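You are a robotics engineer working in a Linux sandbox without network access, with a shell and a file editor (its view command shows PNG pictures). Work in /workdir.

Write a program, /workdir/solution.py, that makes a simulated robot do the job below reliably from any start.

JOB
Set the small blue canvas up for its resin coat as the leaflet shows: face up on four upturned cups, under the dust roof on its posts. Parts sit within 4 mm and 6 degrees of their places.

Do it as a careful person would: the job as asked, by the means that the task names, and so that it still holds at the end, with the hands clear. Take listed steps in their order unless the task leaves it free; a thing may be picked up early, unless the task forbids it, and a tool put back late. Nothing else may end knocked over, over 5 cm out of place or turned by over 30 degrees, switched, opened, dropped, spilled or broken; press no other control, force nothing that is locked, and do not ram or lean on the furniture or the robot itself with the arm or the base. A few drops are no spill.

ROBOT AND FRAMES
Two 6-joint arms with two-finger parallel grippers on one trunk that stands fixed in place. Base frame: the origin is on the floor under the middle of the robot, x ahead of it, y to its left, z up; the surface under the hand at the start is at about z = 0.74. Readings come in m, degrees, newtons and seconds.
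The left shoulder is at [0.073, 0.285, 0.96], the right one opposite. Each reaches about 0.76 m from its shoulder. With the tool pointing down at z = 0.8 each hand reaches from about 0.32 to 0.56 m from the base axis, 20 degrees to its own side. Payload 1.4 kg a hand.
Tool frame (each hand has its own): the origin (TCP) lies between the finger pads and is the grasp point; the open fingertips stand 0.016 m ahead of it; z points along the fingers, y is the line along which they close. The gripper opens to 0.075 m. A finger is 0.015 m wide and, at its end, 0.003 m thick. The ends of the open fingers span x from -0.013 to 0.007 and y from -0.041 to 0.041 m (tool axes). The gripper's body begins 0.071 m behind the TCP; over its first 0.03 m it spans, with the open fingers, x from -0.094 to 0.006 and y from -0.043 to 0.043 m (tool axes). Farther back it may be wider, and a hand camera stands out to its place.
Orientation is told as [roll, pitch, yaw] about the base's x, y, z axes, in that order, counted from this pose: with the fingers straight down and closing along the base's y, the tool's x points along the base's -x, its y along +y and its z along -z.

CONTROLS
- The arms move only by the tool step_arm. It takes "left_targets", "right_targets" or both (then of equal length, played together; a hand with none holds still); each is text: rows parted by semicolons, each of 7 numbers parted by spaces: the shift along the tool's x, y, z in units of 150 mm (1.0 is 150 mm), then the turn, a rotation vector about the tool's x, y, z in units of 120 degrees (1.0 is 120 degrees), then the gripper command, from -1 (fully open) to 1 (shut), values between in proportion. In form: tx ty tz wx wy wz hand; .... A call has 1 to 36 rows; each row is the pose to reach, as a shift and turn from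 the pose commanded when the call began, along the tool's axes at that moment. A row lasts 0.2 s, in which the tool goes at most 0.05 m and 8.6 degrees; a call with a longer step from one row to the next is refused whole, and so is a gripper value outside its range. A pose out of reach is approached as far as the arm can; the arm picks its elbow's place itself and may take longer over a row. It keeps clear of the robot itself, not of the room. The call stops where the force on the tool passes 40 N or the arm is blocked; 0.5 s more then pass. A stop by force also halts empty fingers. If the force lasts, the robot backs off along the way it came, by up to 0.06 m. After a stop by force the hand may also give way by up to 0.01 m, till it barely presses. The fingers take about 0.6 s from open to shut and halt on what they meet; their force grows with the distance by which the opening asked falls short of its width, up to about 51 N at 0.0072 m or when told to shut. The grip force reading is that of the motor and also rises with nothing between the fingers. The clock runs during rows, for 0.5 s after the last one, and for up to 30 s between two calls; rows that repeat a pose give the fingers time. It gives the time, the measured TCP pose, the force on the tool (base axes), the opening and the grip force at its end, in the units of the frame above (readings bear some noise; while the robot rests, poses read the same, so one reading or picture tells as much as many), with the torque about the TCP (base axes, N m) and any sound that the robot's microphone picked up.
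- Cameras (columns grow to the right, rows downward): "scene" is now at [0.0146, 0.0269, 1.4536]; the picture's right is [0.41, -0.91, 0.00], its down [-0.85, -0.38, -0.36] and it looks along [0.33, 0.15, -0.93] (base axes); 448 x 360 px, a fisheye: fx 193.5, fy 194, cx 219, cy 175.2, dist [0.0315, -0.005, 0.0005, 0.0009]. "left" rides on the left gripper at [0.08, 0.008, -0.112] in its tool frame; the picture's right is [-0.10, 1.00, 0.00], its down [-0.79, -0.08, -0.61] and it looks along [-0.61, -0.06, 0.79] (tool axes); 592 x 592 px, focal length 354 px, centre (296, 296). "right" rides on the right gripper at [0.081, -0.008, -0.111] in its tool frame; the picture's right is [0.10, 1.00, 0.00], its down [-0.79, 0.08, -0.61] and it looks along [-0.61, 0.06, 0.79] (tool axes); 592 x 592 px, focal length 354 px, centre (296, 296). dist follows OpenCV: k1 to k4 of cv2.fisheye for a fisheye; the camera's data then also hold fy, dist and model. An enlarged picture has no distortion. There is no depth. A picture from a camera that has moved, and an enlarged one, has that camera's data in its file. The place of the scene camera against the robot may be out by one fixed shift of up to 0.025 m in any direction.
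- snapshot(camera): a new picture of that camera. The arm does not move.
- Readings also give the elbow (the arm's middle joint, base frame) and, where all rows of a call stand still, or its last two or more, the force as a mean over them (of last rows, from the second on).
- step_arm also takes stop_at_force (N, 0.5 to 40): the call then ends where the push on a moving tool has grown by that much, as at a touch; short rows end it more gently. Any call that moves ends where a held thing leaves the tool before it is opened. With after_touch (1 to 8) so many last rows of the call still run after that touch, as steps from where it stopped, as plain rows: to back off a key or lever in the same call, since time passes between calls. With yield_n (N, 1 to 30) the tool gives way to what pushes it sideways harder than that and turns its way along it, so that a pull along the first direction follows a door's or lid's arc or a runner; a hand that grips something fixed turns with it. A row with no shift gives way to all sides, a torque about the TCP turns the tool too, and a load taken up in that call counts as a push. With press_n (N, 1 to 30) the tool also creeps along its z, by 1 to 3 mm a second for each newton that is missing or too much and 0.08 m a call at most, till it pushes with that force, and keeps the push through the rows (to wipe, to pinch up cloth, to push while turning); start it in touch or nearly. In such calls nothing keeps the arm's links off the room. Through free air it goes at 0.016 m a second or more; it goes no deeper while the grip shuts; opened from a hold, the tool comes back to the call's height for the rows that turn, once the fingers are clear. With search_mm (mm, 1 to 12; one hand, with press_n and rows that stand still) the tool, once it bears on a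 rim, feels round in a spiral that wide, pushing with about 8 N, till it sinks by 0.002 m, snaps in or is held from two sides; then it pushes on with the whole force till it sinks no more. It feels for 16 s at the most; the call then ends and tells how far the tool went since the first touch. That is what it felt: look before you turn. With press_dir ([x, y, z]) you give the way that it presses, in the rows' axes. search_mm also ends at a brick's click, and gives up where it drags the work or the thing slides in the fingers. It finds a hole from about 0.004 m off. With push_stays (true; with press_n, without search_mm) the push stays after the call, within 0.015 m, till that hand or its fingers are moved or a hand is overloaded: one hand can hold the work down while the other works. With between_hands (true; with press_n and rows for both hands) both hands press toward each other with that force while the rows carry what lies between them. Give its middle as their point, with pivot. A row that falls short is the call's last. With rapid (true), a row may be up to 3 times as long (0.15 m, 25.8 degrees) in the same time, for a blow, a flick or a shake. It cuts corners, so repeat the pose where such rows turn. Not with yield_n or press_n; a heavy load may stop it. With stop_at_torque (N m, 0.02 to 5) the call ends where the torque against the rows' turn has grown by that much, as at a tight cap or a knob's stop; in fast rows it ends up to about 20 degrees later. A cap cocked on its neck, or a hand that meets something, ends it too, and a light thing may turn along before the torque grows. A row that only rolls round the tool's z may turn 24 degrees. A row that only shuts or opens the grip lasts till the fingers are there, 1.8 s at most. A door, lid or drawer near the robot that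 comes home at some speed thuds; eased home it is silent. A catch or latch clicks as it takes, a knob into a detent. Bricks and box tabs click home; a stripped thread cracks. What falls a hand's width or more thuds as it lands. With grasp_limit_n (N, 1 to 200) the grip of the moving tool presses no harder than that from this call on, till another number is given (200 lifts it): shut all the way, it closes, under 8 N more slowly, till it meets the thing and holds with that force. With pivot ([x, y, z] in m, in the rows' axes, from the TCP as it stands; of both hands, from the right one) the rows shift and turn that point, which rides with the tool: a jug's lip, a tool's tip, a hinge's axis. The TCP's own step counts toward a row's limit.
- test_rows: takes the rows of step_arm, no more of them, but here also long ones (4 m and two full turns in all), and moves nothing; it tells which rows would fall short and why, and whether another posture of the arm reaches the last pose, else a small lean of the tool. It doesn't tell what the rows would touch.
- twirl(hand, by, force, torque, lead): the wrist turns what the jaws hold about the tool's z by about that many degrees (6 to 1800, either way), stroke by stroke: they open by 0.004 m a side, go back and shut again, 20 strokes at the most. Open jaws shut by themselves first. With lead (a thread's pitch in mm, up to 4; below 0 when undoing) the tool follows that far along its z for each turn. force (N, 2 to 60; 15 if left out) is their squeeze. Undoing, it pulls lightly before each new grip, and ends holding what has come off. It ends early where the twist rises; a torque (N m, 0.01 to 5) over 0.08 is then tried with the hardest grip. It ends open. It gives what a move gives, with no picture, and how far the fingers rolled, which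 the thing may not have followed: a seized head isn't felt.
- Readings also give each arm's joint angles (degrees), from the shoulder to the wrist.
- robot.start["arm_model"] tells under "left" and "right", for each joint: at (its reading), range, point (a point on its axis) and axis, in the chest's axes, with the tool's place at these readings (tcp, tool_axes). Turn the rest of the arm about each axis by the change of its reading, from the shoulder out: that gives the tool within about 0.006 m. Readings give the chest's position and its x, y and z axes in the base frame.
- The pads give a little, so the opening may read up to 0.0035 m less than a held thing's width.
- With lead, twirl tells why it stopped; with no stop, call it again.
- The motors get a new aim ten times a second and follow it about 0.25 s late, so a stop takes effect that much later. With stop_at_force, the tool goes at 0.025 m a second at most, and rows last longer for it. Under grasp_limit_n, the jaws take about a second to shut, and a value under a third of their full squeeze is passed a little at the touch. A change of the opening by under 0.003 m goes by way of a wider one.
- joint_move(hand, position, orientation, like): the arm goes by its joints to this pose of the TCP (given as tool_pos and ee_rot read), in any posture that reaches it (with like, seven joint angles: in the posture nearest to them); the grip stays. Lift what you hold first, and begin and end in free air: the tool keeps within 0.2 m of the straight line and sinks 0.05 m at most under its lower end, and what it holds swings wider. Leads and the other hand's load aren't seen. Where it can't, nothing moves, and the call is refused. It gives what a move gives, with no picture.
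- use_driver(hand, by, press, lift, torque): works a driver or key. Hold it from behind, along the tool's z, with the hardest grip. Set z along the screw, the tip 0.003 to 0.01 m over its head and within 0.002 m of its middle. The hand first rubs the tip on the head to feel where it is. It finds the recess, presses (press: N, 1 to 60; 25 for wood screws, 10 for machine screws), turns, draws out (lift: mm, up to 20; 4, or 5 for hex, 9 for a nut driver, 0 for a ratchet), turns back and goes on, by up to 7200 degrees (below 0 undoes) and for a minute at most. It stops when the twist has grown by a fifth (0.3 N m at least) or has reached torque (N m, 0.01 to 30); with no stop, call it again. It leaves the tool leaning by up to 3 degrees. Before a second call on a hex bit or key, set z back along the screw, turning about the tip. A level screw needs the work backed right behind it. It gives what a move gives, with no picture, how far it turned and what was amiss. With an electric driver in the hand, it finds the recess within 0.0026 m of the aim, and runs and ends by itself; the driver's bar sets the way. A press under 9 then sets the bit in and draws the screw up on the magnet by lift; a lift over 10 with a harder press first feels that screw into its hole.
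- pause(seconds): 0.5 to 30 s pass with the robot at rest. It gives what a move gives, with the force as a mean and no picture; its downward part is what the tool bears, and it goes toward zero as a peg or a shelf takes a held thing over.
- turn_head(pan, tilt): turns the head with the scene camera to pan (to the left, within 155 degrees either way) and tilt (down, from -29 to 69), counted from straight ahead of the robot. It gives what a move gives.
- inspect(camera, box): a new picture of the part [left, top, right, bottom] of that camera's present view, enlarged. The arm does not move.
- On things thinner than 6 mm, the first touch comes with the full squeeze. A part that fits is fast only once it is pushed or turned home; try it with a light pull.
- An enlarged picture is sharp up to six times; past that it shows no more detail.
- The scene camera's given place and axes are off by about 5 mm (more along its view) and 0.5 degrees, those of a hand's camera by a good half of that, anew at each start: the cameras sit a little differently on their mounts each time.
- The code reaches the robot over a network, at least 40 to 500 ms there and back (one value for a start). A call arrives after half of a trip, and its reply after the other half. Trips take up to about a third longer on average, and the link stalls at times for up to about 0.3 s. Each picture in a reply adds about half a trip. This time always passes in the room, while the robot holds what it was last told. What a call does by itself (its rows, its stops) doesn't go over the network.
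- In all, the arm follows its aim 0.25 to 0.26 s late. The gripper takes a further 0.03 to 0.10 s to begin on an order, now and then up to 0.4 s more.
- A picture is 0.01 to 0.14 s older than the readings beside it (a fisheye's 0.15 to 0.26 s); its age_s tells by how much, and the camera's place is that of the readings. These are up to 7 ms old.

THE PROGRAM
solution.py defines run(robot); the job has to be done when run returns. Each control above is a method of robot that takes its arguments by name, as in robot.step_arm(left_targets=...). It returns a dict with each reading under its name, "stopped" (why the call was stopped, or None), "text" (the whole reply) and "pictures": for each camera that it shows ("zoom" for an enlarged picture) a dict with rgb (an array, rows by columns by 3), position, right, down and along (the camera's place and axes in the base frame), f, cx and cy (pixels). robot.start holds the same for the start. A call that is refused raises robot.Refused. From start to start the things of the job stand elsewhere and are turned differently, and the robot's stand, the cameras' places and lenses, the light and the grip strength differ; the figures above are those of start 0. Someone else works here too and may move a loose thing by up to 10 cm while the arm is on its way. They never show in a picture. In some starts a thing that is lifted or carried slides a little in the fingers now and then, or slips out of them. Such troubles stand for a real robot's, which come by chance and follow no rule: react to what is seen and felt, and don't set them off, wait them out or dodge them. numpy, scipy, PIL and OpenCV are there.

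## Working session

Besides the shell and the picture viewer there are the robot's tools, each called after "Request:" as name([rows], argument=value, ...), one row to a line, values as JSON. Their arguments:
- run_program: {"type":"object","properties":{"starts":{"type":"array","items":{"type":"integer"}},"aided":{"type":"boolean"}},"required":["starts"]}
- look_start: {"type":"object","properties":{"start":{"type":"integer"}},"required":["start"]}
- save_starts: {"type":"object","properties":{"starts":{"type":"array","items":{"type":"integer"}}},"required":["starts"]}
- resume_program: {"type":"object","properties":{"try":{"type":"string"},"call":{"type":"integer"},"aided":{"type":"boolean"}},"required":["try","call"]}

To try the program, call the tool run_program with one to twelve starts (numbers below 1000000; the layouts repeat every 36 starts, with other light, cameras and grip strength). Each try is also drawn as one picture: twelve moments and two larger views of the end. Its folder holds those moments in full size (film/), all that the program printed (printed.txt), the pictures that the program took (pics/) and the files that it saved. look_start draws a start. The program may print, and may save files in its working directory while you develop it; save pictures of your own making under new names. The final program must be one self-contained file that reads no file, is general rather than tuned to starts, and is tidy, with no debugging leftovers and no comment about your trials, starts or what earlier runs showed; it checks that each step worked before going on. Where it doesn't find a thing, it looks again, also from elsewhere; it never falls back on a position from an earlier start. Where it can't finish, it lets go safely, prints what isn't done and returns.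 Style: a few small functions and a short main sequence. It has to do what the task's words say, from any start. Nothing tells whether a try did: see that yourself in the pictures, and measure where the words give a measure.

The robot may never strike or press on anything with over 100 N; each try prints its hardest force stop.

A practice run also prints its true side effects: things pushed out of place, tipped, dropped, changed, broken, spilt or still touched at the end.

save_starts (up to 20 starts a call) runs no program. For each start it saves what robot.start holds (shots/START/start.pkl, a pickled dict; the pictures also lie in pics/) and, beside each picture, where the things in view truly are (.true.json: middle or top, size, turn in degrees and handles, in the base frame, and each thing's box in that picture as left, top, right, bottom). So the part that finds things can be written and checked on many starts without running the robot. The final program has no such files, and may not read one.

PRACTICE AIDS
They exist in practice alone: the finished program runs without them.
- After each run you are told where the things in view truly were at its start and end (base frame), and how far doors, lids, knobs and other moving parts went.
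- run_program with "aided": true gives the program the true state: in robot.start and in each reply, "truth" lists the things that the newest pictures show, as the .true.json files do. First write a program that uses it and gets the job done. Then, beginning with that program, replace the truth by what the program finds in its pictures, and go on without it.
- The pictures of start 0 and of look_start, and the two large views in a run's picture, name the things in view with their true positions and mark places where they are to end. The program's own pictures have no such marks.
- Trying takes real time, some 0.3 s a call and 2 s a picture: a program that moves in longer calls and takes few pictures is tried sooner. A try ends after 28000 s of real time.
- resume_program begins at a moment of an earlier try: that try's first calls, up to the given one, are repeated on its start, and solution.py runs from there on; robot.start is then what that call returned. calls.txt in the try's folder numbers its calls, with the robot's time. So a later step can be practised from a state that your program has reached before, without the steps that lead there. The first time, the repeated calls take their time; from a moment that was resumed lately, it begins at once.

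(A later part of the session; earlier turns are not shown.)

```bash
cd /workdir && cat src/10_geom.py src/20_vision.py src/30_shapes.py
```

```text
import copy
import itertools

import cv2
import numpy as np
from numpy.linalg import inv, norm
from scipy import ndimage
from scipy.optimize import least_squares
from scipy.spatial.transform import Rotation


class Trouble(Exception):
    """A step did not work as meant."""


# ---------------------------------------------------------------- poses (4 x 4; m, degrees)


def pose(place=(0, 0, 0), axes=np.eye(3)):
    out = np.eye(4)
    out[:3, :3], out[:3, 3] = axes, place
    return out


def shift(x=0, y=0, z=0):
    return pose((x, y, z))


def turn(axis, degrees):
    i, j = {"x": (1, 2), "y": (2, 0), "z": (0, 1)}[axis]
    c, s = np.cos(np.radians(degrees)), np.sin(np.radians(degrees))
    out = np.tile(np.eye(4), np.shape(degrees) + (1, 1))
    out[..., i, i], out[..., i, j], out[..., j, i], out[..., j, j] = c, -s, s, c
    return out


def from_vector(v):
    """The pose of a shift and a rotation vector, six numbers in all."""
    return pose(v[:3], Rotation.from_rotvec(v[3:], degrees=True).as_matrix())


def to_vector(at):
    return np.r_[at[:3, 3], Rotation.from_matrix(at[:3, :3]).as_rotvec(degrees=True)]


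def apply(at, points):
    """Points moved by a pose, or a list of points moved by each of many poses."""
    place = at[:3, 3] if at.ndim == 2 else at[..., None, :3, 3]
    return np.asarray(points) @ np.swapaxes(at[..., :3, :3], -1, -2) + place


def yaw(at):
    return np.degrees(np.arctan2(at[1, 0] - at[0, 1], at[0, 0] + at[1, 1]))


def lean(at):
    return np.degrees(np.arccos(np.clip(at[2, 2], -1, 1)))


def wrap(degrees, period=360):
    return (degrees + period / 2) % period - period / 2


def apart(a, b):
    return norm(a[:2, 3] - b[:2, 3])


def about(frame, spread):
    """A spread of shifts and turns along the axes of a frame, as a spread of the origin's pose."""
    axes = frame[:3, :3]
    return np.block([[axes, np.radians(np.cross(frame[:3, 3], axes.T).T)], [0 * axes, axes]]) * spread

# ---------------------------------------------------------------- fitting outlines to pictures
# An edge point is a row of: place, tangent, outward direction, and the change of
# (brightness, warmth, greenness) on crossing it outward; no change given means any change.


class View:
    """A pinhole picture, its camera's pose and the pixels that the robot does not cover."""

    def __init__(self, picture, at):
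        self.rgb, self.at, self.f = picture["rgb"], at, picture["f"]
        self.centre = np.array([picture["cx"], picture["cy"]]) - .5
        self.smooth = cv2.GaussianBlur(self.rgb.astype(np.float32), (0, 0), .9)
        r, g, b = cv2.split(np.log(self.smooth + 12))
        self.tone = cv2.merge([(r + g + b) / 3, r - b, g - r])
        self.free = np.zeros(r.shape, np.uint8)
        self.free[3:-3, 3:-3] = 1
        self.doubt = np.zeros((6, 0))  # the spread of the tray's pose between this view and the one fitted before

    def pixels(self, points):
        local = apply(inv(self.at), points)
        return self.centre + self.f * local[..., :2] / np.maximum(local[..., 2:], .005)

    def cover(self, points):
        hull = cv2.convexHull(self.pixels(points).astype(np.int32))
        cv2.fillConvexPoly(self.free, hull, 0)

    def changed_since(self, earlier):
        """A copy in which all is covered that looks as it did in an earlier view."""
        view, change = copy.copy(self), cv2.blur(self.tone - earlier.tone, (3, 3))
        changed = norm(change - np.median(change, (0, 1)), axis=2) > .12
        view.free = self.free & cv2.dilate(np.uint8(changed), np.ones((21, 21)))
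        return view


def sample(image, pixels):
    return cv2.remap(image, np.float32(pixels), None, cv2.INTER_LINEAR, borderMode=cv2.BORDER_REPLICATE)


def crossings(view, edges, at, reach):
    """Along each visible point's normal: edge strength, the point's motion with the pose, and colour."""
    points, axes = apply(at, edges[:, :3]), at[:3, :3]
    seen = sample(view.free, view.pixels(points)[None])[0] > 0 if len(points) else []
    if np.sum(seen) < 8:
        return np.zeros((0, 2 * reach + 1)), np.zeros((0, 6)), np.zeros((0, 2 * reach + 5, 3))
    edges, points = edges[seen], points[seen]
    pixels = view.pixels(points)
    rates = np.stack([view.pixels(points + 1e-5 * axis) - pixels for axis in axes.T], 1) / 1e-5
    normal = np.einsum("na,nap->np", edges[:, 3:6], rates)[:, ::-1] * [1, -1]
    pull = np.einsum("nap,np->na", rates, normal)
    scale = (np.sign(np.sum(pull * edges[:, 6:9], 1)) / (norm(normal, axis=1) + 1e-9))[:, None]
    normal, pull = normal * scale, pull * scale
    across = pixels[:, None] + normal[:, None] * np.arange(-reach - 2, reach + 3)[:, None]
    tones = sample(view.tone, across)
    change, expected = tones[:, 4:] - tones[:, :-4], edges[:, 9:]
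    size = np.sum(expected ** 2, 1)[:, None]
    strength = np.where(size > 0, np.einsum("nkc,nc->nk", change, expected) / (size + 1e-9),
                        norm(change, axis=2) / .15)
    return strength, np.c_[pull, np.radians(np.cross(edges[:, :3], pull))], sample(view.smooth, across)


def search(view, edges, at, spread):
    """The move within spread (a 6 x n root of a covariance) that lays most points on edges."""
    rates = crossings(view, edges, at, 1)[1]
    mean, cov = np.zeros(spread.shape[1]), np.eye(spread.shape[1]) * 1.5
    if not len(rates):
        return mean
    rates = rates @ spread
    reach = int(np.clip(3.5 * np.quantile(norm(rates, axis=1), .9), 8, 160))
    strength = np.clip(crossings(view, edges, at, reach)[0], 0, 1)
    draws = np.random.default_rng(0).standard_normal((3000, len(mean)))
    for _ in range(9):
        moves = mean + draws @ np.linalg.cholesky(cov).T
        offsets = moves @ rates.T
        width = max(1., .3 * np.median(offsets.std(0)))
        soft = ndimage.gaussian_filter1d(ndimage.maximum_filter1d(strength, int(2 * width) | 1), width / 2)
        soft[:, [0, -1]] = 0
        index = np.clip(np.rint(offsets).astype(int) + reach, 0, 2 * reach)
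        score = soft[np.arange(len(rates)), index].mean(1) - .004 * np.sum(moves ** 2, 1)
        best = moves[np.argsort(-score)[:60]]
        mean, cov = best.mean(0), np.atleast_2d(np.cov(best.T)) + .1 * cov
    return best[0]


def nearest_edges(strength, colours, reach):
    """Per point: the offset of the likeliest edge in pixels, and its strength up to 1."""
    left, mid, right = strength[:, :-2], strength[:, 1:-1], strength[:, 2:]
    peak = np.where((mid >= left) & (mid >= right) & (mid > .25), np.minimum(mid, 1), 0)
    offset, rows = np.arange(1 - reach, reach), np.arange(len(peak))
    best = np.argmax(peak * np.exp(-(offset / reach) ** 2 * 2), 1)
    steps = [colours[rows, best + i + 3] - colours[rows, best + i + 1] for i in range(3)]
    left, mid, right = (np.sum(step * steps[1], 1) for step in steps)
    fine = np.clip((right - left) / np.maximum(2 * (2 * mid - left - right), 1e-6), -1.2, 1.2)
    return np.where(peak[rows, best] > 0, offset[best] + fine, reach), peak[rows, best]


class Fit:
    """A shape fitted to a view: its pose, that pose's spread, the share of its edges found here and before."""

    def __init__(self, view, shape, guess, spread, before=None):
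        spread = np.diag(spread) if np.ndim(spread) == 1 else spread
        move = search(view, shape((inv(guess) @ view.at)[:3, 3]), guess, spread)
        for reach in (9, 6, 4, 3, 3):
            at = guess @ from_vector(spread @ move)
            strength, rates, colours = crossings(view, shape((inv(at) @ view.at)[:3, 3]), at, reach)
            offset, weight = nearest_edges(strength, colours, reach)
            rates = rates @ spread
            wanted = offset + rates @ move
            for _ in range(4):
                trust = weight / (1 + ((wanted - rates @ move) / (reach / 3)) ** 2) ** 2
                information = rates.T * trust @ rates + np.eye(len(move))
                move = np.linalg.solve(information, rates.T @ (trust * wanted))
        self.at = guess @ from_vector(spread @ move)
        self.spread = spread @ inv(np.linalg.cholesky(information)).T
        self.count = np.sum((weight > 0) & (abs(wanted - rates @ move) < 1.5)) + (before.count if before else 0)
        self.visible = len(weight) + (before.visible if before else 0)
        self.stray = move @ move + (before.stray if before else 0)
        self.share, self.hidden = self.count / max(self.visible, 20), self.visible < 20

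    def merit(self):
        return self.share - 5 / (self.count + 1)


def edge_maps(view, change, warmth, blur):
    """For 16 directions: where an edge of that kind, with that warmth inside it, is near."""
    maps = []
    for angle in np.arange(16) * np.pi / 8:
        outer, inner = (cv2.warpAffine(view.tone, np.array([[1, 0, -d * np.cos(angle)], [0, 1, -d * np.sin(angle)]]),
                                       view.free.shape[::-1], borderMode=cv2.BORDER_REPLICATE) for d in (1.5, -1.5))
        step = outer - inner
        strength = step @ change / (change @ change) if any(change) else norm(step, axis=2) / .15
        maps.append(strength * (warmth[0] < inner[..., 1]) * (inner[..., 1] < warmth[1]) * view.free)
    maps = np.float32(np.clip(maps, 0, 1) * (maps > .9 * np.max(maps, 0)))
    return np.array([cv2.blur(cv2.dilate(m, np.ones((blur, blur))), (3, 3)) for m in maps])


def candidates(view, shape, warmth, places, turns, count):
    """The likeliest poses of a shape among a grid of places and a list of turns."""
    maps, best, best_turn = {}, np.zeros(places.shape[:2]), np.zeros(places.shape[:2], int)
    for (k, turned), strip in itertools.product(enumerate(turns), np.array_split(range(len(places)), 4)):
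        edges = shape(apply(inv(turned), view.at[:3, 3] - places[strip].mean((0, 1))))
        edges = edges[np.linspace(0, len(edges) - 1, 56).astype(int)]
        points = places[strip][:, :, None] + apply(turned, edges[:, :3])
        pixels = view.pixels(points)
        along, out = (view.pixels(points + .001 * edges[:, i:i + 3] @ turned[:3, :3].T) - pixels for i in (3, 6))
        flip = np.sign(along[..., 1] * out[..., 0] - along[..., 0] * out[..., 1])
        sector = np.rint(np.arctan2(-along[..., 0] * flip, along[..., 1] * flip) * 8 / np.pi).astype(int) % 16
        u, v = np.moveaxis(np.clip(pixels + .5, 0, np.array(view.free.shape[::-1]) - 1).astype(int), -1, 0)
        score = 0
        for i, change in enumerate(edges[:, 9:]):
            if tuple(change) not in maps:
                maps[tuple(change)] = edge_maps(view, change, warmth, 7)
            score = score + maps[tuple(change)][sector[..., i], v[..., i], u[..., i]]
        best_turn[strip] = np.where(score > best[strip], k, best_turn[strip])
        best[strip] = np.maximum(score, best[strip])
    poses = []
    for _ in range(count):
        i, j = np.unravel_index(best.argmax(), best.shape)
        poses.append(pose(places[i, j]) @ turns[best_turn[i, j]])
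        best[norm(places - places[i, j], axis=2) < .03] = 0
    return poses


# ---------------------------------------------------------------- the parts' shapes
# A part's frame lies in the middle of its foot, z upward.

WARMER, COLDER, BRIGHTER, DARKER, REDDER, ANY = np.array(
    [[0, .25, 0], [0, -.2, 0], [.2, 0, 0], [-.1, 0, 0], [0, 0, -.3], [0, 0, 0]])


def ring(radius, z, change, half=(0, 0), centre=(0, 0), gap=.004):
    """Edge points of a level circle or, with half sides, of a rounded rectangle."""
    count = int(np.clip(1.6 * radius / gap, 0 if any(half) else 6, 12))
    rows = []
    for k, (sx, sy) in enumerate([(1, 1), (-1, 1), (-1, -1), (1, -1)]):
        corner, following = np.multiply(half, (sx, sy)), np.multiply(half, (-sy, sx))
        steps = int(norm(following - corner) / gap + .1)
        rows += [[*corner, k + (i + .5) / count] for i in range(count)]
        rows += [[*(corner + (following - corner) * (i + .5) / steps), k + 1] for i in range(steps)]
    x, y, quarter = np.array(rows).T
    c, s, o = np.cos(quarter * np.pi / 2), np.sin(quarter * np.pi / 2), np.zeros(len(x))
    return np.c_[centre[0] + x + radius * c, centre[1] + y + radius * s, o + z,
                 -s, c, o, c, s, o, np.tile(change, (len(x), 1))]


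def outline(eye, profile, change, sides=0, ends=(True, True), **where):
    """Silhouette, seen from eye, of the convex solid through rings that are given as (radius, z)."""
    widest = max(profile)[0]
    base = ring(widest, 0, change, **where)
    rings = [base[:, :3] + base[:, 6:9] * (radius - widest) + [0, 0, z] for radius, z in profile]
    facing = [np.sum(np.cross(base[:, 3:6], upper - lower) * (eye - lower), 1) > 0
              for lower, upper in zip(rings, rings[1:])]
    facing = [eye[2] < profile[0][1]] + facing + [eye[2] > profile[-1][1]]
    parts = [np.c_[points, base[:, 3:]][below != above] for points, below, above in zip(rings, facing, facing[1:])]
    parts = parts[not ends[0]:len(parts) - (not ends[1])]
    if sides:
        low, high = max(zip(profile, profile[1:]), key=lambda pair: pair[1][1] - pair[0][1])
        middle = np.r_[where.get("centre", (0, 0)), low[1]]
        slope, away = (high[0] - low[0]) / (high[1] - low[1]), eye - middle
        cosine = (low[0] + slope * away[2]) / (norm(away[:2]) + 1e-9)
        for sign in (1, -1) if abs(cosine) < 1 else ():
            angle = np.arctan2(away[1], away[0]) + sign * np.arccos(cosine)
            out = np.array([np.cos(angle), np.sin(angle), 0])
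            up = out * slope + [0, 0, 1]
            parts.append([np.r_[middle + out * low[0] + up * (high[1] - low[1]) * (i + .5) / sides,
                                up, out, change] for i in range(sides)])
    return np.vstack(parts)


CORNERS = np.array([(1, 1), (-1, 1), (-1, -1), (1, -1)])
PADS, SOCKETS = CORNERS * .05, CORNERS * (.105, .085)
SLOTS = [(0, y) for y in (-.066, -.022, .022, .066)]
TABLE, FLOOR, SOCKET_DEPTH, SOCKET_TOP, BLOCK_TOP = .74, .004, .022, .026, .035
CUP_HEIGHT, CANVAS_HALF, CANVAS_THICK, POST_LENGTH, SKIRT = .045, .075, .018, .12, .02
LEAFLET_FACE = shift(y=-.094) @ turn("x", 62)
FINGER = np.array([[7.3, 1.9, 13.2], [7.1, 6.6, -12.6], [6.9, 23, -51.2],
                   [-5.1, .3, 16.5], [-18.4, .3, 1.8], [-28.2, .3, -14]]) / 1000


def tray_edges(eye):
    return np.vstack([outline(eye, [(.0117, FLOOR), (.0117, .014)], WARMER, half=(.113, .093))]
                     + [ring(.00635, SOCKET_TOP, BRIGHTER, centre=c) for c in SOCKETS]
                     + [ring(.01155, SOCKET_TOP, DARKER, centre=c) for c in SOCKETS]
                     + [ring(.0202, .008, DARKER, centre=c) for c in PADS])


def cup_edges(eye):
    return outline(eye, [(.0255, 0), (.0189, CUP_HEIGHT)], WARMER, sides=6, gap=.003)


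def canvas_edges(eye):
    return np.vstack([outline(eye, [(.002, .0005), (.002, .0175)], change, half=(.073, .073), gap=gap)
                      for change, gap in [(WARMER, .004), (ANY, .006)]])


def post_edges(eye):
    profile = [(.004, 0), (.006, .0025), (.006, .1175), (.004, POST_LENGTH)]
    edges = np.vstack([outline(eye, profile, change, sides=24, gap=.0012) for change in (COLDER, ANY)])
    if norm(eye - [0, 0, POST_LENGTH]) < .13:  # in the fingers little of its top end shows, and that in shadow
        top = edges[:, 2] > .117
        edges[top, 9:] = 2 * BRIGHTER
        edges = np.repeat(edges, 1 + 2 * top, 0)
    return edges


def holder_edges(eye):
    return np.vstack([ring(.001, .026, DARKER, half=(.021, .085))]
                     + [ring(.0068, .026, BRIGHTER, centre=c) for c in SLOTS])


def full_holder_edges(eye):
    return np.vstack([ring(.001, .026, ANY, half=(.021, .085))] + [
        outline(eye, [(.006, .026), (.006, .122)], ANY, sides=16, ends=(False, True), centre=c) for c in SLOTS])


def roof_edges(eye):
    knob = [outline(eye, [(.0142, .04), (.0142, .051)], REDDER, sides=3, ends=(False, True), gap=.001),
            outline(eye, [(.0135, .022), (.0135, .03)], REDDER, ends=(True, False), gap=.001)]
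    return np.vstack(knob + [outline(eye, [(.0063, 0), (.0063, .0215)], change, half=(.113, .093), gap=gap)
                             for change, gap in [(WARMER, .012), (ANY, .005)]])


def leaflet_edges(_):
    edges = ring(.001, 0, DARKER * 1.5, half=(.209, .147), centre=(0, .148), gap=.008)
    axes = LEAFLET_FACE[:3, :3].T
    return np.c_[apply(LEAFLET_FACE, edges[:, :3]), edges[:, 3:6] @ axes, edges[:, 6:9] @ axes, edges[:, 9:]]


def finger_edges(width):
    rows = []
    for side in (1, -1):
        p = (FINGER + [0, width / 2, 0]) * [1, side, 1]
        rows += [np.r_[p[0] - [0, side * .001, 0], 0, 1, 0, 1, 0, 1, .3, 0, 0]] * 3
        rows += [np.r_[p[i] + (p[i + 1] - p[i]) * t, p[i + 1] - p[i], 0, side * out, 0, .3, 0, 0]
                 for i, out in [(0, 1), (1, 1), (3, -1), (4, -1)] for t in np.linspace(.08, .92, 12)]
    return np.array(rows)


def solid(half_x, half_y, low, high, rounding=0, at=np.eye(4)):
    """An upright box with rounded corners: its middle's pose, half sizes and corner radius."""
    return at @ shift(z=(low + high) / 2), np.array([half_x, half_y, (high - low) / 2]), rounding


def rod(radius, low, high, centre=(0, 0)):
    return solid(radius, radius, low, high, radius, shift(*centre))


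def distance(points, solids):
    """Each point's distance from the nearest solid, negative inside."""
    flat = np.float32(np.reshape(points, (-1, 3)).T)
    least = np.ones_like(flat[0])
    for at, half, rounding in solids:
        back, core = np.float32(inv(at)), np.float32(half - [rounding, rounding, 0])
        x, y, z = abs(back[:3, :3] @ flat + back[:3, 3:]) - core[:, None]
        least = np.minimum(least, beyond(beyond(x, y) - np.float32(rounding), z))
    return least.reshape(np.shape(points)[:-1])


def beyond(a, b):
    """The signed distance from a corner, given those from its two sides."""
    return np.sqrt(np.maximum(a, 0) ** 2 + np.maximum(b, 0) ** 2) + np.minimum(np.maximum(a, b), 0)


# name: edges, solids, turn that leaves it looking the same, range of its colour's warmth
KINDS = {
    "tray": (tray_edges, [solid(.125, .105, 0, .014, .012)] + [rod(.012, 0, SOCKET_TOP, c) for c in SOCKETS],
             180, (-.3, .6)),
    "cup": (cup_edges, [rod(.0255, 0, .015), rod(.0235, .015, .03), rod(.021, .03, CUP_HEIGHT)], 0, (-2, -.1)),
    "canvas": (canvas_edges, [solid(CANVAS_HALF, CANVAS_HALF, 0, CANVAS_THICK)], 90, (-3, .5)),
    "block": (None, [solid(.05, .05, 0, BLOCK_TOP)], 90, None),
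    "holder": (holder_edges, [solid(.022, .086, 0, .026)], 180, (.35, 1.2)),
    "post": (post_edges, [rod(.006, 0, POST_LENGTH)], 0, (.5, 1.3)),
    "roof": (roof_edges, [solid(.119, .099, 0, .022), rod(.014, .022, .052)], 180, (-.3, .65)),
    "leaflet": (leaflet_edges, [solid(.21, .149, -.06, 0, at=LEAFLET_FACE @ shift(y=.149)),
                                solid(.2, .085, 0, .03)], 360, (-.3, .6)),
}


class Part:
    """A thing on the table, with its pose as last seen."""

    def __init__(self, name, at=None):
        self.name, self.at = name, at
        self.home = at  # where it was found
        self.place = self.stop = None  # where it belongs and where it is taken next, in the tray's frame
        self.touched = self.lost = self.done = False
        self.tries = 0
        self.edges, self.body, self.period, self.warmth = KINDS[name]

    def solids(self, at=None):
        return [((self.at if at is None else at) @ own, half, rounding) for own, half, rounding in self.body]

    def corners(self, at=None):
        signs = np.array(list(itertools.product((1, -1), repeat=3)))
        return np.vstack([apply(own, signs * half) for own, half, _ in self.solids(at)])

    def shell(self):
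        """Points spread over its body, in its own frame."""
        points = []
        for own, half, rounding in self.body:
            grid = np.array(list(itertools.product(*[np.linspace(-h, h, int(h / .012) + 2) for h in half])))
            if rounding == half[0]:
                grid[:, :2] /= np.maximum(norm(grid[:, :2], axis=1, keepdims=True) / rounding, 1)
            points.append(apply(own, grid[(grid[:, 2] < half[2]) | (half[2] > .02)]))
        return np.vstack(points)

    def unhidden(self, at, others):
        """Its shape at that pose, less the edge points that other parts hide."""
        solids = [s for other in others if other is not self for s in other.solids()]

        def shape(eye):
            edges = self.edges(eye)
            rays = eye - edges[:, :3]
            steps = np.arange(.004, .2, .004)[:, None, None] * rays / norm(rays, axis=1)[:, None]
            return edges[distance(apply(at, edges[:, :3] + steps), solids).min(0) > .001]
        return shape
```

```bash
cd /workdir && cat src/40_kin.py src/50_arm.py
```

```text
# ---------------------------------------------------------------- the arms' geometry

SIDES = {"left": 1, "right": -1}
DOWN = turn("y", 180)
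LIMITS = np.array([[-140, -84, 24, -84, -80, -114], [140, 114, 171, 84, 80, 114]])
FULL_OPEN = .075
PINCH = shift(-.003, 0, .008)  # the middle of the pads' ends, in the tool's frame
# Balls (x, y, z, radius in mm) that stand for one shut finger, a wedge, and for the rest of the hand.
FINGER_BALLS = np.array([[x, thick - r, z, r] for z, back, thick, r, count in
                         [(10, -10, 4, 7, 2), (-3, -22, 6, 7, 2), (-18, -36, 10, 8, 3), (-35, -55, 17, 9, 3),
                          (-55, -97, 24, 8, 6), (-66, -97, 24, 7, 5)]
                         for x in np.linspace(9 - r, back + r, count)]) / 1000
HAND_BALLS = np.array([[x, y, -85, 16] for x in (-10, -44, -80) for y in (-30, 0, 30)]
                      + [[-44, 0, z, 33] for z in (-115, -145, -170)]
                      + [[-85, 0, -112, 18], [87, 0, -121, 24], [52, 0, -120, 12], [20, 0, -120, 12]]) / 1000
# Convex pieces (mm) that cover half of the shut hand in its own camera's picture.
HAND_MASK = [[(9, -1, 15), (9, 4, 15), (-5, -1, 18), (-19, -1, 3), (-29, -1, -14), (9, 9, -13), (9, -1, -13)],
             [(9, 9, -12), (9, -1, -12), (-29, -1, -12), (-55, -1, -60), (9, -1, -70), (9, 26, -50), (9, 32, -70)],
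             [(8, -45, -64.5), (8, 32, -64.5), (-20, 45, -100), (-20, 30, -140), (-20, -45, -140)]]


def links(side, q):
    """Poses of the shoulder, elbow, two wrist links and tool for (many sets of) joint angles."""
    q = np.moveaxis(q, -1, 0)
    shoulder = shift(.06, .3 * SIDES[side], .96) @ turn("z", q[0]) @ shift(.02) @ turn("y", q[1])
    elbow = shoulder @ shift(z=.264) @ turn("y", q[2] - 90)
    upper_wrist = elbow @ shift(.245, 0, .06) @ turn("y", q[3] - 90)
    wrist = upper_wrist @ shift(z=-.074) @ turn("x", q[4])
    return shoulder, elbow, upper_wrist, wrist, wrist @ turn("z", q[5]) @ shift(-.044, 0, -.1663) @ DOWN


def joint_angles(side, tool):
    """Joint angles for (many) tool poses; beyond reach the elbow's falls under its limit."""
    x, y, z = np.moveaxis((tool @ [.044, 0, .1663, -1])[..., :3] * -1 - [.06, .3 * SIDES[side], .96], -1, 0)
    swing = np.arctan2(y, x)
    m = turn("z", -np.degrees(swing)) @ tool @ DOWN
    pitch = np.arctan2(m[..., 0, 2], m[..., 2, 2])
    out, up = np.hypot(x, y) - .02 + .074 * np.sin(pitch), z + .074 * np.cos(pitch)
    span, a, b = np.hypot(out, up), .264, np.hypot(.245, .06)
    lift = np.arctan2(out, up) - np.arccos(np.clip((a * a + span ** 2 - b * b) / (2 * a * span), -1, 1))
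    bend = (np.arccos(np.clip((span ** 2 - a * a - b * b) / (2 * a * b), -1, 1)) + np.arctan2(.06, .245)
            - 5 * np.maximum(span - a - b, 0))
    return np.degrees(np.stack([swing, lift, bend, pitch + np.pi - lift - bend,
                                -np.arcsin(np.clip(m[..., 1, 2], -1, 1)),
                                np.arctan2(m[..., 1, 0], m[..., 1, 1])], -1))


def arm_balls(frames, opening):
    """Centres and radii of the balls that stand for an arm."""
    shoulder, elbow, upper_wrist, _, tool = frames
    finger = FINGER_BALLS + [0, opening / 2, 0, 0]
    sets = [(tool, np.vstack([finger, finger * [1, -1, 1, 1], HAND_BALLS])),
            (upper_wrist, np.array([[0, 0, 0, .042], [.065, 0, -.074, .036], [.05, 0, -.03, .03]])),
            (elbow, np.array([[0, 0, 0, .05]] + [[x, 0, .06, .035] for x in (.06, .11, .16, .2)])),
            (shoulder, np.array([[0, 0, z, .036] for z in (.1, .15, .2)]))]
    return (np.concatenate([apply(at, balls[:, :3]) for at, balls in sets], -2),
            np.concatenate([balls[:, 3] for _, balls in sets]))


def line(start, end, count):
    """That many poses on the straight way from start to end, the end included."""
    move = to_vector(inv(start) @ end)
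    return np.array([start @ from_vector(move * (i + 1) / count) for i in range(count)])


# ---------------------------------------------------------------- moving an arm

# A fading shake of the joints' aims, about as wide as their friction, lets them settle.
SHAKE = np.array([.7, 1.8, -1.8, 1.3, .95, .95])
ROOM = [solid(1, 1.5, 0, TABLE, at=shift(1.1)), solid(.14, .41, 0, .84), rod(.06, 0, 1.6)]
# The space round the robot's body that its controller keeps the arms out of.
BODY = [solid(.168, .44, 0, .868)] + [rod(.06, 0, .973, (.06, .3 * side)) for side in SIDES.values()]


def camera_pose(picture):
    u, _, v = np.linalg.svd(np.array([picture["right"], picture["down"], picture["along"]]).T)
    return pose(picture["position"], u @ v)


class Arm:
    """One arm. Its poses are true ones, in the frame in which the head camera maps the table."""

    def __init__(self, bench, side):
        self.bench, self.side = bench, side
        self.error = np.zeros(9)  # the joints' offsets and the shoulder's shift
        self.local = pose()  # what the last look adds to these errors, near where it was taken
        self.aim = self.joints()  # the joint angles last ordered
        self.aim_sure = self.calibrated = False
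        self.opening = FULL_OPEN
        self.held = None  # the part in the fingers
        self.source = None  # the tool's pose where that was picked up
        self.taken = self.hold = None  # its pose in the tool's frame, as picked up and as last seen
        self.lens = bench.now["pictures"][side]
        mount = inv(self.reading()) @ camera_pose(self.lens)
        fingers = Fit(View(self.lens, mount), lambda _: finger_edges(self.width()), pose(), [.004] * 3 + [.05] * 3)
        self.mount = inv(fingers.at) @ mount if fingers.share > .5 else mount
        self.rest = np.array([75 * SIDES[side], -2, 100, 74, 0, 0])

    def reading(self):
        axes = Rotation.from_euler("xyz", self.bench.now[self.side + "_ee_rot"], degrees=True).as_matrix()
        return pose(self.bench.now[self.side + "_tool_pos"], axes) @ DOWN

    def width(self):
        return self.bench.now[self.side + "_grip_width"]

    def joints(self):
        return joint_angles(self.side, self.reading())

    def frames(self, q):
        base = self.local @ pose(self.error[6:])
        return [base @ at for at in links(self.side, q + self.error[:6])]

    def tool(self):
        return self.frames(self.joints())[-1]

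    def aimed(self):
        return self.frames(self.aim)[-1]

    def lead(self):
        """The move by which the aim is ahead of the tool, as under a load."""
        return self.aimed() @ inv(self.tool())

    def sag(self):
        """The shift from the aim down to a loaded tool."""
        return shift(z=-1.3 * max((self.aimed() - self.tool())[2, 3], 0) * bool(self.held))

    def solve(self, tool):
        return joint_angles(self.side, inv(self.local @ pose(self.error[6:])) @ tool) - self.error[:6]

    def learn(self, sightings):
        """Fits the arm's errors to pairs of joint readings and true tool poses."""
        def misfit(error):
            gaps = [to_vector(inv(true) @ pose(error[6:]) @ links(self.side, q + error[:6])[-1])
                    / ([.0017] * 3 + [.3] * 3) for q, true in sightings]
            return np.concatenate(gaps + [error / [.5, .7, .7, 3, 2.5, 5, .02, .02, .005]])
        self.error = least_squares(misfit, self.error, x_scale=[1] * 6 + [.005] * 3, loss="soft_l1", f_scale=2).x

    def slack(self, q):
        """Degrees left to the nearest joint limit, or their like left to the robot's body."""
        true = q + self.error[:6] - np.clip(self.error[:6], -3, 3)
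        joints = np.minimum(np.minimum(q, true) - LIMITS[0], LIMITS[1] - np.maximum(q, true)).min(-1)
        centres, radii = arm_balls(links(self.side, q), FULL_OPEN)
        return np.minimum(joints, 1000 * ((distance(centres, BODY) - radii).min(-1) - .004))

    def check_reach(self, q):
        if self.slack(q) < -3.5:
            raise Trouble(f"the {self.side} arm cannot reach there")

    def clearance(self, q, solids, opening, berth=0):
        """The arm's least distance from some solids, with a wider berth for all but the fingers."""
        centres, radii = arm_balls(self.frames(q), opening)
        return (distance(centres, solids) - radii - berth * (radii > .01)).min(-1)

    def obstacles(self, *but):
        other = self.bench.arms["left" if self.side == "right" else "right"]
        centres, radii = arm_balls(other.frames(other.joints()), FULL_OPEN)
        low, high = (centres - radii[:, None]).min(0), (centres + radii[:, None]).max(0)
        return (ROOM + [(pose((low + high) / 2), (high - low) / 2, 0)]
                + [s for part in self.bench.parts if part not in (self.held, *but) for s in part.solids()])

    def strain(self, tools, opening, part, margin=1):
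        """How awkward each tool pose is: near a joint's limit, near an obstacle, the wrist bent."""
        q = self.solve(tools)
        possible = np.all((q > LIMITS[0] - 5) & (q < LIMITS[1] + 5), -1)
        q, strain = q[possible], np.full(possible.shape, 1e3)
        tight = np.maximum(0, 1 - self.slack(q) / (14 * margin))
        room = self.clearance(q, self.obstacles(part), opening, .016 * (margin - .5))
        near = np.maximum(0, 1 - room / (.012 * margin))
        straight = np.maximum(0, 80 - q[:, 2]) / 20
        strain[possible] = 10 * tight ** 2 + 10 * near ** 2 + straight ** 2 + norm(q[:, 4:] / [70, 110], axis=1) ** 2
        return strain

    def play(self, path, openings=None, **options):
        """Sends a list of joint angles as rows of tool poses."""
        openings = np.broadcast_to(self.opening if openings is None else openings, len(path))
        for first in range(0, len(path), 36):
            back = inv(links(self.side, self.aim)[-1])
            chunk = slice(first, first + 36)
            rows = [np.r_[to_vector(back @ at) / ([.15] * 3 + [120] * 3), np.clip(1 - 2 * gap / FULL_OPEN, -1, 1)]
                    for at, gap in zip(links(self.side, np.array(path[chunk]))[-1], openings[chunk])]
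            text = "; ".join(" ".join(f"{value:.6f}" for value in row) for row in rows)
            reply = self.bench.call("step_arm", **{self.side + "_targets": text}, **options)
            self.aim, self.opening = path[chunk][-1], openings[chunk][-1]
            if self.held:
                self.held.at = self.tool() @ self.hold
            if reply["stopped"] or "out of reach" in reply["text"]:
                self.aim, self.aim_sure = self.joints(), False
                raise Trouble(f"the {self.side} arm stopped: {reply['stopped'] or 'out of reach'}")

    def jump(self, q):
        """Goes by the robot's own joint move, after which the aim is known exactly."""
        at = links(self.side, q)[-1]
        angles = Rotation.from_matrix((at @ DOWN)[:3, :3]).as_euler("xyz", degrees=True)
        reply = self.bench.call("joint_move", hand=self.side, position=at[:3, 3].tolist(),
                                orientation=angles.tolist())
        self.aim_sure = not reply["stopped"] and abs(self.joints() - q).max() < 5
        self.aim = q if self.aim_sure else self.joints()

    def glide(self, target, pace=.008, settle=14, opening=None):
        """Moves the tool straight to a pose, or through poses, by pace a row, and lets it settle."""
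        poses = target
        if np.ndim(target) == 2:
            start = self.aimed()
            move = to_vector(inv(start) @ target)
            poses = line(start, target, int(max(norm(move[:3]) / pace, norm(move[3:]) / 3)) + 1)
        path = self.solve(poses)
        self.check_reach(path[-1])
        fade = np.r_[np.full(len(path), .8), np.linspace(1, 0, settle)] * bool(settle)
        path = np.vstack([path] + [path[-1]] * settle)
        if opening is not None:
            opening = np.pad(np.broadcast_to(opening, len(poses)), (0, settle), "edge")
        self.play(path + np.outer(fade * (-1) ** np.arange(len(path)), SHAKE), opening)
        if settle and norm((self.aimed() - self.tool())[:3, 3]) > (.05 if self.held else .03):
            raise Trouble(f"the {self.side} hand has met something")

    def step(self, way, pace=.003, settle=16):
        self.glide(shift(*way) @ self.aimed(), pace, settle)

    def route(self, goal):
        """A bowed way in joint space that keeps the arm and its load clear of everything."""
        self.check_reach(goal)
        t = np.linspace(0, 1, 25)[:, None]
        straight, bows = self.aim + (goal - self.aim) * t, np.sin(np.pi * t * [1, 2, 3])
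        solids, rng = self.obstacles(), np.random.default_rng(0)
        least_slack = np.minimum(1, (self.slack(straight[[0, -1]]) + 20 * np.c_[t, 1 - t]).min(1))
        if self.held:
            load, sag = apply(self.hold, self.held.shell()), self.sag()

        def costs(paths):
            frames = self.frames(paths)
            centres, radii = arm_balls(frames, self.width())
            room = (distance(centres, solids) - radii).min(-1)
            tipping = 0
            if self.held:
                room = np.minimum(room, distance(apply(sag @ frames[-1], load), solids).min(-1))
                tipping = (1 - (frames[-1] @ self.hold)[..., 2, 2]).mean(-1)
            way = np.pad(np.cumsum(norm(np.diff(frames[-1][..., :3, 3], axis=-2), axis=-1), -1), ((0, 0), (1, 0)))
            wanted = np.minimum(.03, np.minimum(room[:, :1] + .4 * way, room[:, -1:] + .4 * (way[:, -1:] - way)))
            short = np.maximum(wanted - room, 0)
            over = np.maximum(least_slack - self.slack(paths), 0)
            return (way[:, -1] + norm(np.diff(paths, axis=-2), axis=-1).sum(-1) / 400 + 3 * tipping
                    + 30 * short.max(-1) + 60 * short.mean(-1) + .4 * over.max(-1)), short.max(-1)

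        best, spread = np.zeros((3, 6)), np.outer([1, .5, .35], [6, 16, 16, 16, 6, 6])
        for attempt in range(30):
            tries = np.concatenate([[best], best + rng.standard_normal((50, 3, 6)) * spread * rng.random((50, 1, 1))])
            cost, short = costs(straight + bows @ tries)
            best, spread = tries[cost.argmin()], spread * .93
            if attempt >= 5 and short[cost.argmin()] < .004:
                break
        if short[cost.argmin()] > .022:
            raise Trouble(f"the {self.side} arm finds no clear way")
        return straight + bows @ best

    def travel(self, goal, opening=None):
        """Goes through free air to a tool pose or to joint angles, starting and ending gently."""
        self.local = pose()
        if not self.aim_sure:
            self.jump(self.joints())
        path = self.route(self.solve(inv(self.sag()) @ goal) if goal.ndim == 2 else goal)
        tools = links(self.side, path)[-1]
        moves = np.array([to_vector(step) for step in inv(tools[:-1]) @ tools[1:]])
        effort = np.r_[0, np.cumsum(np.max([norm(moves[:, :3], axis=1) / .04, norm(moves[:, 3:], axis=1) / 7.5,
                                            abs(np.diff(path, axis=0)).max(1) / 10], 0) + 1e-6)]
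        count = int(effort[-1]) + 4
        speed = np.minimum(np.minimum(np.arange(count), np.arange(count)[::-1]) + 1, 4)
        marks = np.cumsum(speed) / speed.sum() * effort[-1]
        self.play(np.array([np.interp(marks, effort, joint) for joint in path.T]).T, opening)

    def park(self):
        if abs(self.aim - self.rest).max() > 3:
            self.travel(self.rest)

    def grip(self, opening, force=200, rows=4):
        self.play([self.aim] * rows, opening, grasp_limit_n=force)

    def look(self, points=None):
        """A picture from the hand, enlarged round these points if any are given, with the hand itself masked."""
        tool, bench = self.tool(), self.bench
        if points is None:
            picture = bench.call("snapshot", camera=self.side)["pictures"][self.side]
        else:
            picture = bench.enlarge(self.side, View(self.lens, tool @ self.mount).pixels(points))
        view = View(picture, tool @ self.mount)
        for block, side in itertools.product(HAND_MASK, (1, -1)):
            view.cover(apply(tool, (np.array(block) / 1000 + [0, self.width() / 2, 0]) * [1, side, 1]))
        return view

    def register(self, part, metres=.004, degrees=.5, needed=True, points=None):
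        """Looks at a mapped part and sets the hand's pose, which may be out by that much, right by it."""
        view = self.look(points)
        spread = about(inv(part.at) @ pose(view.at[:3, 3]), [metres, metres, .6 * metres] + [degrees] * 3)
        fit = Fit(view, part.unhidden(part.at, self.bench.parts), part.at, spread)
        if fit.share > .5:
            self.local, spread = part.at @ inv(fit.at) @ self.local, fit.spread
        elif needed:
            raise Trouble(f"the {part.name} is not where it was")
        view.at = self.tool() @ self.mount
        return view, spread

    def calibrate(self):
        """Looks at the tray from several sides to learn how the true pose differs from the readings."""
        tray, sightings, self.error = self.bench.the("tray"), [], np.zeros(9)
        around, tilt, roll = np.random.default_rng(0).uniform([-120, -20, -25], [120, 30, 25], (600, 3)).T
        choices = self.solve(pose(tray.at[:3, 3]) @ turn("z", around) @ turn("y", -tilt) @ turn("x", roll)
                             @ DOWN @ pose(-apply(self.mount, [0, -.07, .29])))
        choices = choices[(self.slack(choices) > 15) & (self.clearance(choices, self.obstacles(), FULL_OPEN) > .07)]
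        if len(choices) < 4:  # the tray is out of this arm's reach
            return
        novelty = -abs(choices[:, 4:]).sum(1)
        for _ in range(4):
            q = choices[novelty.argmax()]
            novelty = np.minimum(novelty if sightings else np.inf, norm((choices - q) * [1, 1, 1, 1, 1, .5], axis=1))
            self.travel(q)
            self.register(tray, *((.008, 2) if sightings else (.016, 4)))
            sightings.append((self.joints(), self.tool()))
            self.learn(sightings)
        self.park()
        if apart(self.bench.refit(tray).at, tray.at) > .002:
            raise Trouble("the tray has been moved")
        self.calibrated = True
```

```bash
cd /workdir && cat src/60_bench.py src/80_job.py
```

```text
# ---------------------------------------------------------------- the table as the head camera sees it

NEARBY, ON_TABLE, ROUGHLY = np.outer([1, 3, 8], [.002, .002, 0, 0, 0, 1])
ASKEW, LEANING = [.006, .006, .002, 4, 4, 4], [.001, .001, 0, 2.5, 2.5, 0]
GRID = np.stack(np.meshgrid(np.arange(.17, .8, .008), np.arange(-.8, .56, .008), TABLE), -1)[:, :, 0]
STANDING = {"canvas": shift(z=BLOCK_TOP), "post": shift(z=FLOOR)}
COVERS = {"cup": ["roof", "canvas"], "canvas": ["roof"], "post": ["roof"]}
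FALLEN = {"cup": [shift(-.02, 0, .0255) @ turn("y", 98), shift(z=CUP_HEIGHT) @ DOWN],
          "post": [shift(-.06, 0, .008) @ turn("y", 90)]}


class Bench:
    """The robot, its latest readings and a map of the parts."""

    def __init__(self, robot):
        self.robot, self.now, self.parts = robot, robot.start, []
        self.arms = {side: Arm(self, side) for side in SIDES}
        self.fisheye = self.head = self.first = None  # the head camera's lens, pose and first overview

    def call(self, control, **arguments):
        try:
            reply = getattr(self.robot, control)(**arguments)
        except self.robot.Refused as refusal:
            raise Trouble(f"{control} was refused: {refusal}") from None
        if "left_tool_pos" in reply:
            self.now = reply
        return reply

    def all(self, name):
        return [part for part in self.parts if part.name == name]

    def the(self, name):
        return self.all(name)[0]

    def carrier(self, part):
        return next((arm for arm in self.arms.values() if arm.held is part), None)

    def base(self, part):
        """The tray or the holder, if the part has been stood in it, else the part itself."""
        if part.name in ("cup", "canvas", "post", "roof") and lean(part.at) < 20 and not self.carrier(part):
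            for base in self.all("tray") + self.all("holder") * (part.name == "post"):
                if distance([*part.at[:2, 3], TABLE + FLOOR], base.solids()) < 0:
                    return base
        return part

    def slots(self):
        return [self.the("holder").at @ shift(*slot, FLOOR) for slot in SLOTS]

    def face(self, pan, tilt):
        self.call("turn_head", pan=pan, tilt=tilt)
        self.call("pause", seconds=1)
        self.fisheye = self.call("snapshot", camera="scene")["pictures"]["scene"]
        self.head = camera_pose(self.fisheye)

    def enlarge(self, camera, pixels):
        size = np.array(self.robot.start["pictures"][camera]["rgb"].shape[1::-1])
        low, high = np.clip(pixels.min(0), 0, size), np.clip(pixels.max(0), 0, size)
        half = np.minimum(np.maximum((high - low) * .55 + 4, size[1] / 11), size / 2)
        middle = np.clip((low + high) / 2, half, size - half)
        box = np.r_[middle - half, middle + half].astype(int).tolist()
        return self.call("inspect", camera=camera, box=box)["pictures"]["zoom"]

    def picture(self, points):
        lens, local = self.fisheye, apply(inv(self.head), points)
        radius = norm(local[:, :2], axis=1, keepdims=True)
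        angle = np.arctan2(radius, local[:, 2:])
        bent = angle * (1 + sum(k * angle ** (2 * i + 2) for i, k in enumerate(lens["dist"])))
        return self.enlarge("scene", [lens["cx"], lens["cy"]] + local[:, :2] / radius * bent * [lens["f"], lens["fy"]])

    def view(self, picture):
        view = View(picture, self.head)
        for arm in self.arms.values():
            centres, radii = arm_balls(arm.frames(arm.joints()), arm.width())
            rim = ring(1, 0, ANY, gap=.3)[:, :3] @ self.head[:3, :3].T
            for centre, radius in zip(centres, radii):
                view.cover(centre + rim * (1.15 * radius + .003))
        return view

    def look(self, points):
        """An enlarged picture of these points from the head, with the arms masked."""
        return self.view(self.picture(points))

    def overview(self):
        """The whole table with the arms out of the way, joined from enlarged pictures."""
        for arm in self.arms.values():
            arm.park()
        whole = {"rgb": np.zeros((560, 1240, 3), np.uint8), "f": 540, "cx": 620, "cy": 280}
        for y in (-.62, .38, .05, -.28):
            tile = self.picture([(x, y + d, TABLE) for x in (.2, .8) for d in (-.2, .2)])
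            scale = whole["f"] / tile["f"]
            place = [whole[c] - .5 - scale * (tile[c] - .5) for c in ("cx", "cy")]
            cv2.warpAffine(np.ascontiguousarray(tile["rgb"], np.uint8), np.c_[np.eye(2) * scale, place], (1240, 560),
                           whole["rgb"], borderMode=cv2.BORDER_TRANSPARENT)
        return self.view(whole)

    def fit(self, view, part, guess, spread=ON_TABLE, shape=None):
        """Fits a part near a guess; the spread is along the table's axes, about its foot or, lying, its middle."""
        middle = pose(part.corners(pose()).mean(0) * (lean(guess) > 20), guess[:3, :3].T)
        return Fit(view, shape or part.unhidden(guess, self.parts), guess, about(middle, spread))

    def refit(self, part, guess=None, spread=ON_TABLE):
        """Fits a part near where it is expected, in an enlarged picture."""
        guess = part.at if guess is None else guess
        room = np.vstack([part.corners(shift(*corner * spread[0]) @ guess) for corner in CORNERS])
        return self.fit(self.look(room), part, guess, spread)

    def seek(self, view, part, stance=pose(), shape=None, turns=None):
        """The likeliest poses of a part anywhere on the table, the best first."""
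        turns = turn("z", np.arange(0, part.period or 1, 6.) if turns is None else turns)
        guesses = candidates(view, shape or part.edges, part.warmth, GRID, turns @ stance, 10)
        return sorted((self.fit(view, part, at, shape=shape) for at in guesses), key=lambda fit: -fit.count * fit.share)

    def add(self, name, at):
        part = Part(name, at)
        fit = self.refit(part)
        part.at, part.lost = fit.at, fit.share < .45
        self.parts.append(part)
        return part

    def survey(self, pan, tilt):
        """Maps all parts, after setting the head camera's pose right by the tray, which lies level."""
        self.face(pan, tilt)
        self.parts = []
        view, tray = self.overview(), Part("tray")
        seen = self.refit(tray, self.seek(view, tray)[0].at, [.015, .015, .015, .5, .5, 2]).at
        level = shift(*seen[:2, 3], TABLE) @ turn("z", yaw(seen))
        self.head = view.at = level @ inv(seen) @ self.head
        self.first = view
        self.add("tray", level)
        canvas = self.add("canvas", self.seek(view, Part("canvas"), STANDING["canvas"])[0].at)
        self.add("roof", self.seek(view, Part("roof"))[0].at)
        holder = Part("holder", self.seek(view, Part("holder"), shape=full_holder_edges)[0].at)
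        self.parts += [holder, Part("block", canvas.at @ inv(STANDING["canvas"]))]
        self.parts += [Part("post", slot) for slot in sorted(self.slots(), key=lambda slot: apart(slot, pose()))]
        self.settle_on(holder, [self.refit(holder)], .5)
        for fit in self.seek(view, Part("cup"))[:4]:
            self.add("cup", fit.at)
        leaflets = self.seek(view, Part("leaflet"), turns=np.arange(-114, -62, 4))
        self.parts.append(Part("leaflet", leaflets[0].at))

    def guesses(self, view, part):
        """Where in a view, apart from others of its kind, a part may stand or have fallen, each with its spread."""
        for other in self.all(part.name):
            if other is not part and not other.lost:
                view.cover(np.vstack([other.corners(shift(*corner * .003) @ other.at) for corner in CORNERS]))
        found = [(fit.at, ON_TABLE) for fit in self.seek(view, part, STANDING.get(part.name, pose()))[:2]]
        view.cover(self.the("leaflet").corners()[:8])
        for stance in FALLEN.get(part.name, []):
            found += [(fit.at, ASKEW) for fit in self.seek(view, part, stance, turns=np.arange(0, 360, 8))[:2]]
        return found

    def settle_on(self, part, fits, enough):
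        """Takes the best of some fits as a part's pose, if it is good enough; what stands in it goes along."""
        best = max(fits, key=Fit.merit, default=None)
        part.touched = part.lost = best is None or best.share < enough
        if not part.lost:
            turned = yaw(inv(part.at) @ best.at)
            at = best.at @ turn("z", wrap(turned, part.period or 360) - turned)
            for rider in [other for other in self.parts if other is not part and self.base(other) is part]:
                rider.at = at @ inv(part.at) @ rider.at
                rider.touched |= part.name == "holder"
            part.at = at
        return not part.lost

    def relocate(self, view, part):
        """Looks for a part round where it was and, unless it is plainly there, all over the table."""
        if part.name == "post" and self.base(part).name == "holder":  # it can lean in its loose hole
            slot = min(self.slots(), key=lambda slot: apart(slot, part.at))
            if self.settle_on(part, [self.refit(part, slot, LEANING)], .6):
                return
        near = max((self.refit(part, spread=spread) for spread in (ON_TABLE, ROUGHLY)), key=Fit.merit)
        self.settle_on(part, [near], .5)
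        if not self.seated(part, .02 if part.period else .005) and near.share < .8:
            far = [self.refit(part, *guess) for guess in self.guesses(view.changed_since(self.first), part)]
            self.settle_on(part, [near] + [fit for fit in far if fit.share > near.share + .2], .6)

    def update(self):
        """Looks at every part again, and more closely at those that were touched or seem to have moved."""
        view = self.overview()
        for part in self.parts:
            if part.name not in ("block", "leaflet") and not self.carrier(part):
                fit = self.fit(view, part, part.at, NEARBY)
                still = fit.hidden or (fit.share > .5 and apart(fit.at, part.at) < .002)
                if part.touched or part.lost or not (still or (self.seated(part, .01) and self.cover(part))):
                    self.relocate(view, part)

    def scout(self, part):
        """Looks for a part that the head does not see, with the hands' cameras from above."""
        for arm, swing in itertools.product(self.arms.values(), (-30, 30)):
            arm.travel(np.r_[swing, arm.rest[1:]], FULL_OPEN)
            view = arm.look()
            arm.park()
            if self.settle_on(part, [self.fit(view, part, *guess) for guess in self.guesses(view, part)], .8):
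                return
        raise Trouble(f"the {part.name} is not to be found")

    def goal(self, part):
        return self.the("tray").at @ part.stop

    def cover(self, part):
        """The topmost part in the tray that lies over this one's place."""
        covers = [self.the(name) for name in COVERS.get(part.name, []) if not self.carrier(self.the(name))]
        return next((cover for cover in covers if apart(cover.at, self.the("tray").at) < .12), None)

    def seated(self, part, tolerance):
        """Whether a part lies level at its place, to so many metres and as many degrees as millimetres."""
        if part.place is None or part.lost or self.carrier(part):
            return False
        off = inv(self.the("tray").at @ part.place) @ part.at
        return lean(off) < 5 and max(norm(off[:3, 3]), abs(wrap(yaw(off), part.period or 1)) / 1000) < tolerance


# ---------------------------------------------------------------- the job

# The leaflet's steps. Kind of part: its places in the tray, their height, how to pick and to put it.
STEPS = {"cup": (PADS, FLOOR, pick_from_above, set_down),
         "canvas": ([(0, 0)], FLOOR + CUP_HEIGHT, pick_by_edge, lay),
         "post": (SOCKETS, FLOOR, pick_from_above, plant),
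         "roof": ([(0, 0)], FLOOR + POST_LENGTH - SKIRT, pick_from_above, set_down)}
TOLERANCE = {"cup": .0032, "canvas": .0025, "post": .005, "roof": .003}
TRIES = 10


def plan(bench):
    """Gives each part its place, the farthest first, and lists the parts in their order."""
    def remoteness(at):
        return apart(at, links("right", np.zeros(6))[0])
    order = []
    for name, (spots, height, _, _) in STEPS.items():
        parts = sorted(bench.all(name), key=lambda part: remoteness(part.at), reverse=name == "cup")
        places = sorted((shift(*spot, height) for spot in spots), key=lambda at: -remoteness(bench.the("tray").at @ at))
        for part, place in zip(parts, places):
            part.place = part.stop = place
        order += parts
    return order


def back_off(arm):
    """Gets a hand clear after a trouble, with what it still holds; what it has lost is expected below."""
    part, bench = arm.held, arm.bench
    if part or abs(arm.aim - arm.rest).max() > 3:
        bench.call("pause", seconds=1.5)
        if part and arm.width() > .005:
            return withdraw(arm, (0, 0, .035))
        if part:
            level = bench.goal(part)[2, 3] if apart(part.at, bench.goal(part)) < .06 else part.home[2, 3]
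            part.at = shift(*part.at[:2, 3], level) @ turn("z", yaw(part.at))
        release(arm, max(arm.opening, min(arm.width() + .03, FULL_OPEN)))


def within_reach(bench, way, part):
    return least_strain(bench, way, part) < TOO_HARD / 2


def move(bench, part, aside):
    """One try at bringing a part to its place or nearer to it or, if it is to go aside, back to where it was."""
    tray, (_, _, pick, put) = bench.the("tray"), STEPS[part.name]
    part.tries += 1
    for needed in (tray, bench.base(part), part):
        if needed.lost:
            bench.scout(needed)
        needed.touched = True
    if aside or not bench.carrier(part):
        part.stop = inv(tray.at) @ part.home if aside else part.place
    fallen = part.name in FALLEN and lean(part.at) > 45 and not bench.carrier(part)
    if fallen and part.name == "post" and not within_reach(bench, top_pinch, part):
        part.at = part.at @ shift(z=POST_LENGTH) @ DOWN
    if fallen and not within_reach(bench, top_pinch, part):
        turn_round(bench, part)
    elif part.name == "canvas" and not aside and bench.seated(part, .045) and within_reach(bench, edge_push, part):
        nudge(bench, part)
    elif aside or not bench.seated(part, TOLERANCE[part.name]):
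        if not bench.carrier(part):
            part.stop = next_socket(bench, part) if part.name == "post" else part.stop
            pick(bench, part)
        put(bench.carrier(part), part)
        part.at = bench.goal(part)


def undone(bench, order):
    """The parts that are not in place; one that was, or that has had many tries, may lie a little farther off."""
    for part in order:
        part.done = bench.seated(part, TOLERANCE[part.name] + .0009 * (part.done or part.tries > TRIES / 2))
    return [part for part in order if not part.done]


def work(bench, order):
    """Moves the part in hand, else the first that is due or what covers it, and then looks at all again."""
    while due := undone(bench, order):
        part = next(filter(bench.carrier, order), bench.cover(due[0]) or due[0])
        if part.tries == TRIES:
            return
        if not attempt(move, bench, part, part.name in COVERS.get(due[0].name, [])):
            for arm in bench.arms.values():
                attempt(back_off, arm)
        if not bench.carrier(part) or part.tries % 2 == 0:
            attempt(bench.update)


def attempt(action, *arguments):
    try:
        action(*arguments)
    except Trouble as trouble:
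        print("Trouble:", trouble)
        return False
    return True


def prepare(bench):
    """Maps the table, again with the head turned otherwise where a part is not seen, and calibrates the arms."""
    for pan, tilt in [(-10, 58), (-25, 52), (-8, 55)]:
        mapped = attempt(bench.survey, pan, tilt)
        if mapped and not any(part.lost for part in bench.parts):
            break
    if not mapped or bench.the("tray").lost:
        raise Trouble("the tray and the parts are not to be found")
    for arm, _ in itertools.product(bench.arms.values(), range(3)):
        if not (arm.calibrated or attempt(arm.calibrate)):
            attempt(bench.update)


def clear_hands(bench):
    for arm in bench.arms.values():
        if arm.held:
            attempt(put_down, arm, arm.source)
        attempt(arm.park)


def run(robot):
    bench, left = Bench(robot), list(STEPS)
    if attempt(prepare, bench):
        order = plan(bench)
        work(bench, order)
        left = [part.name for part in undone(bench, order)]
    clear_hands(bench)
    print("Not in place: " + ", ".join(left) if left else "The canvas lies on its cups under the roof.")
```

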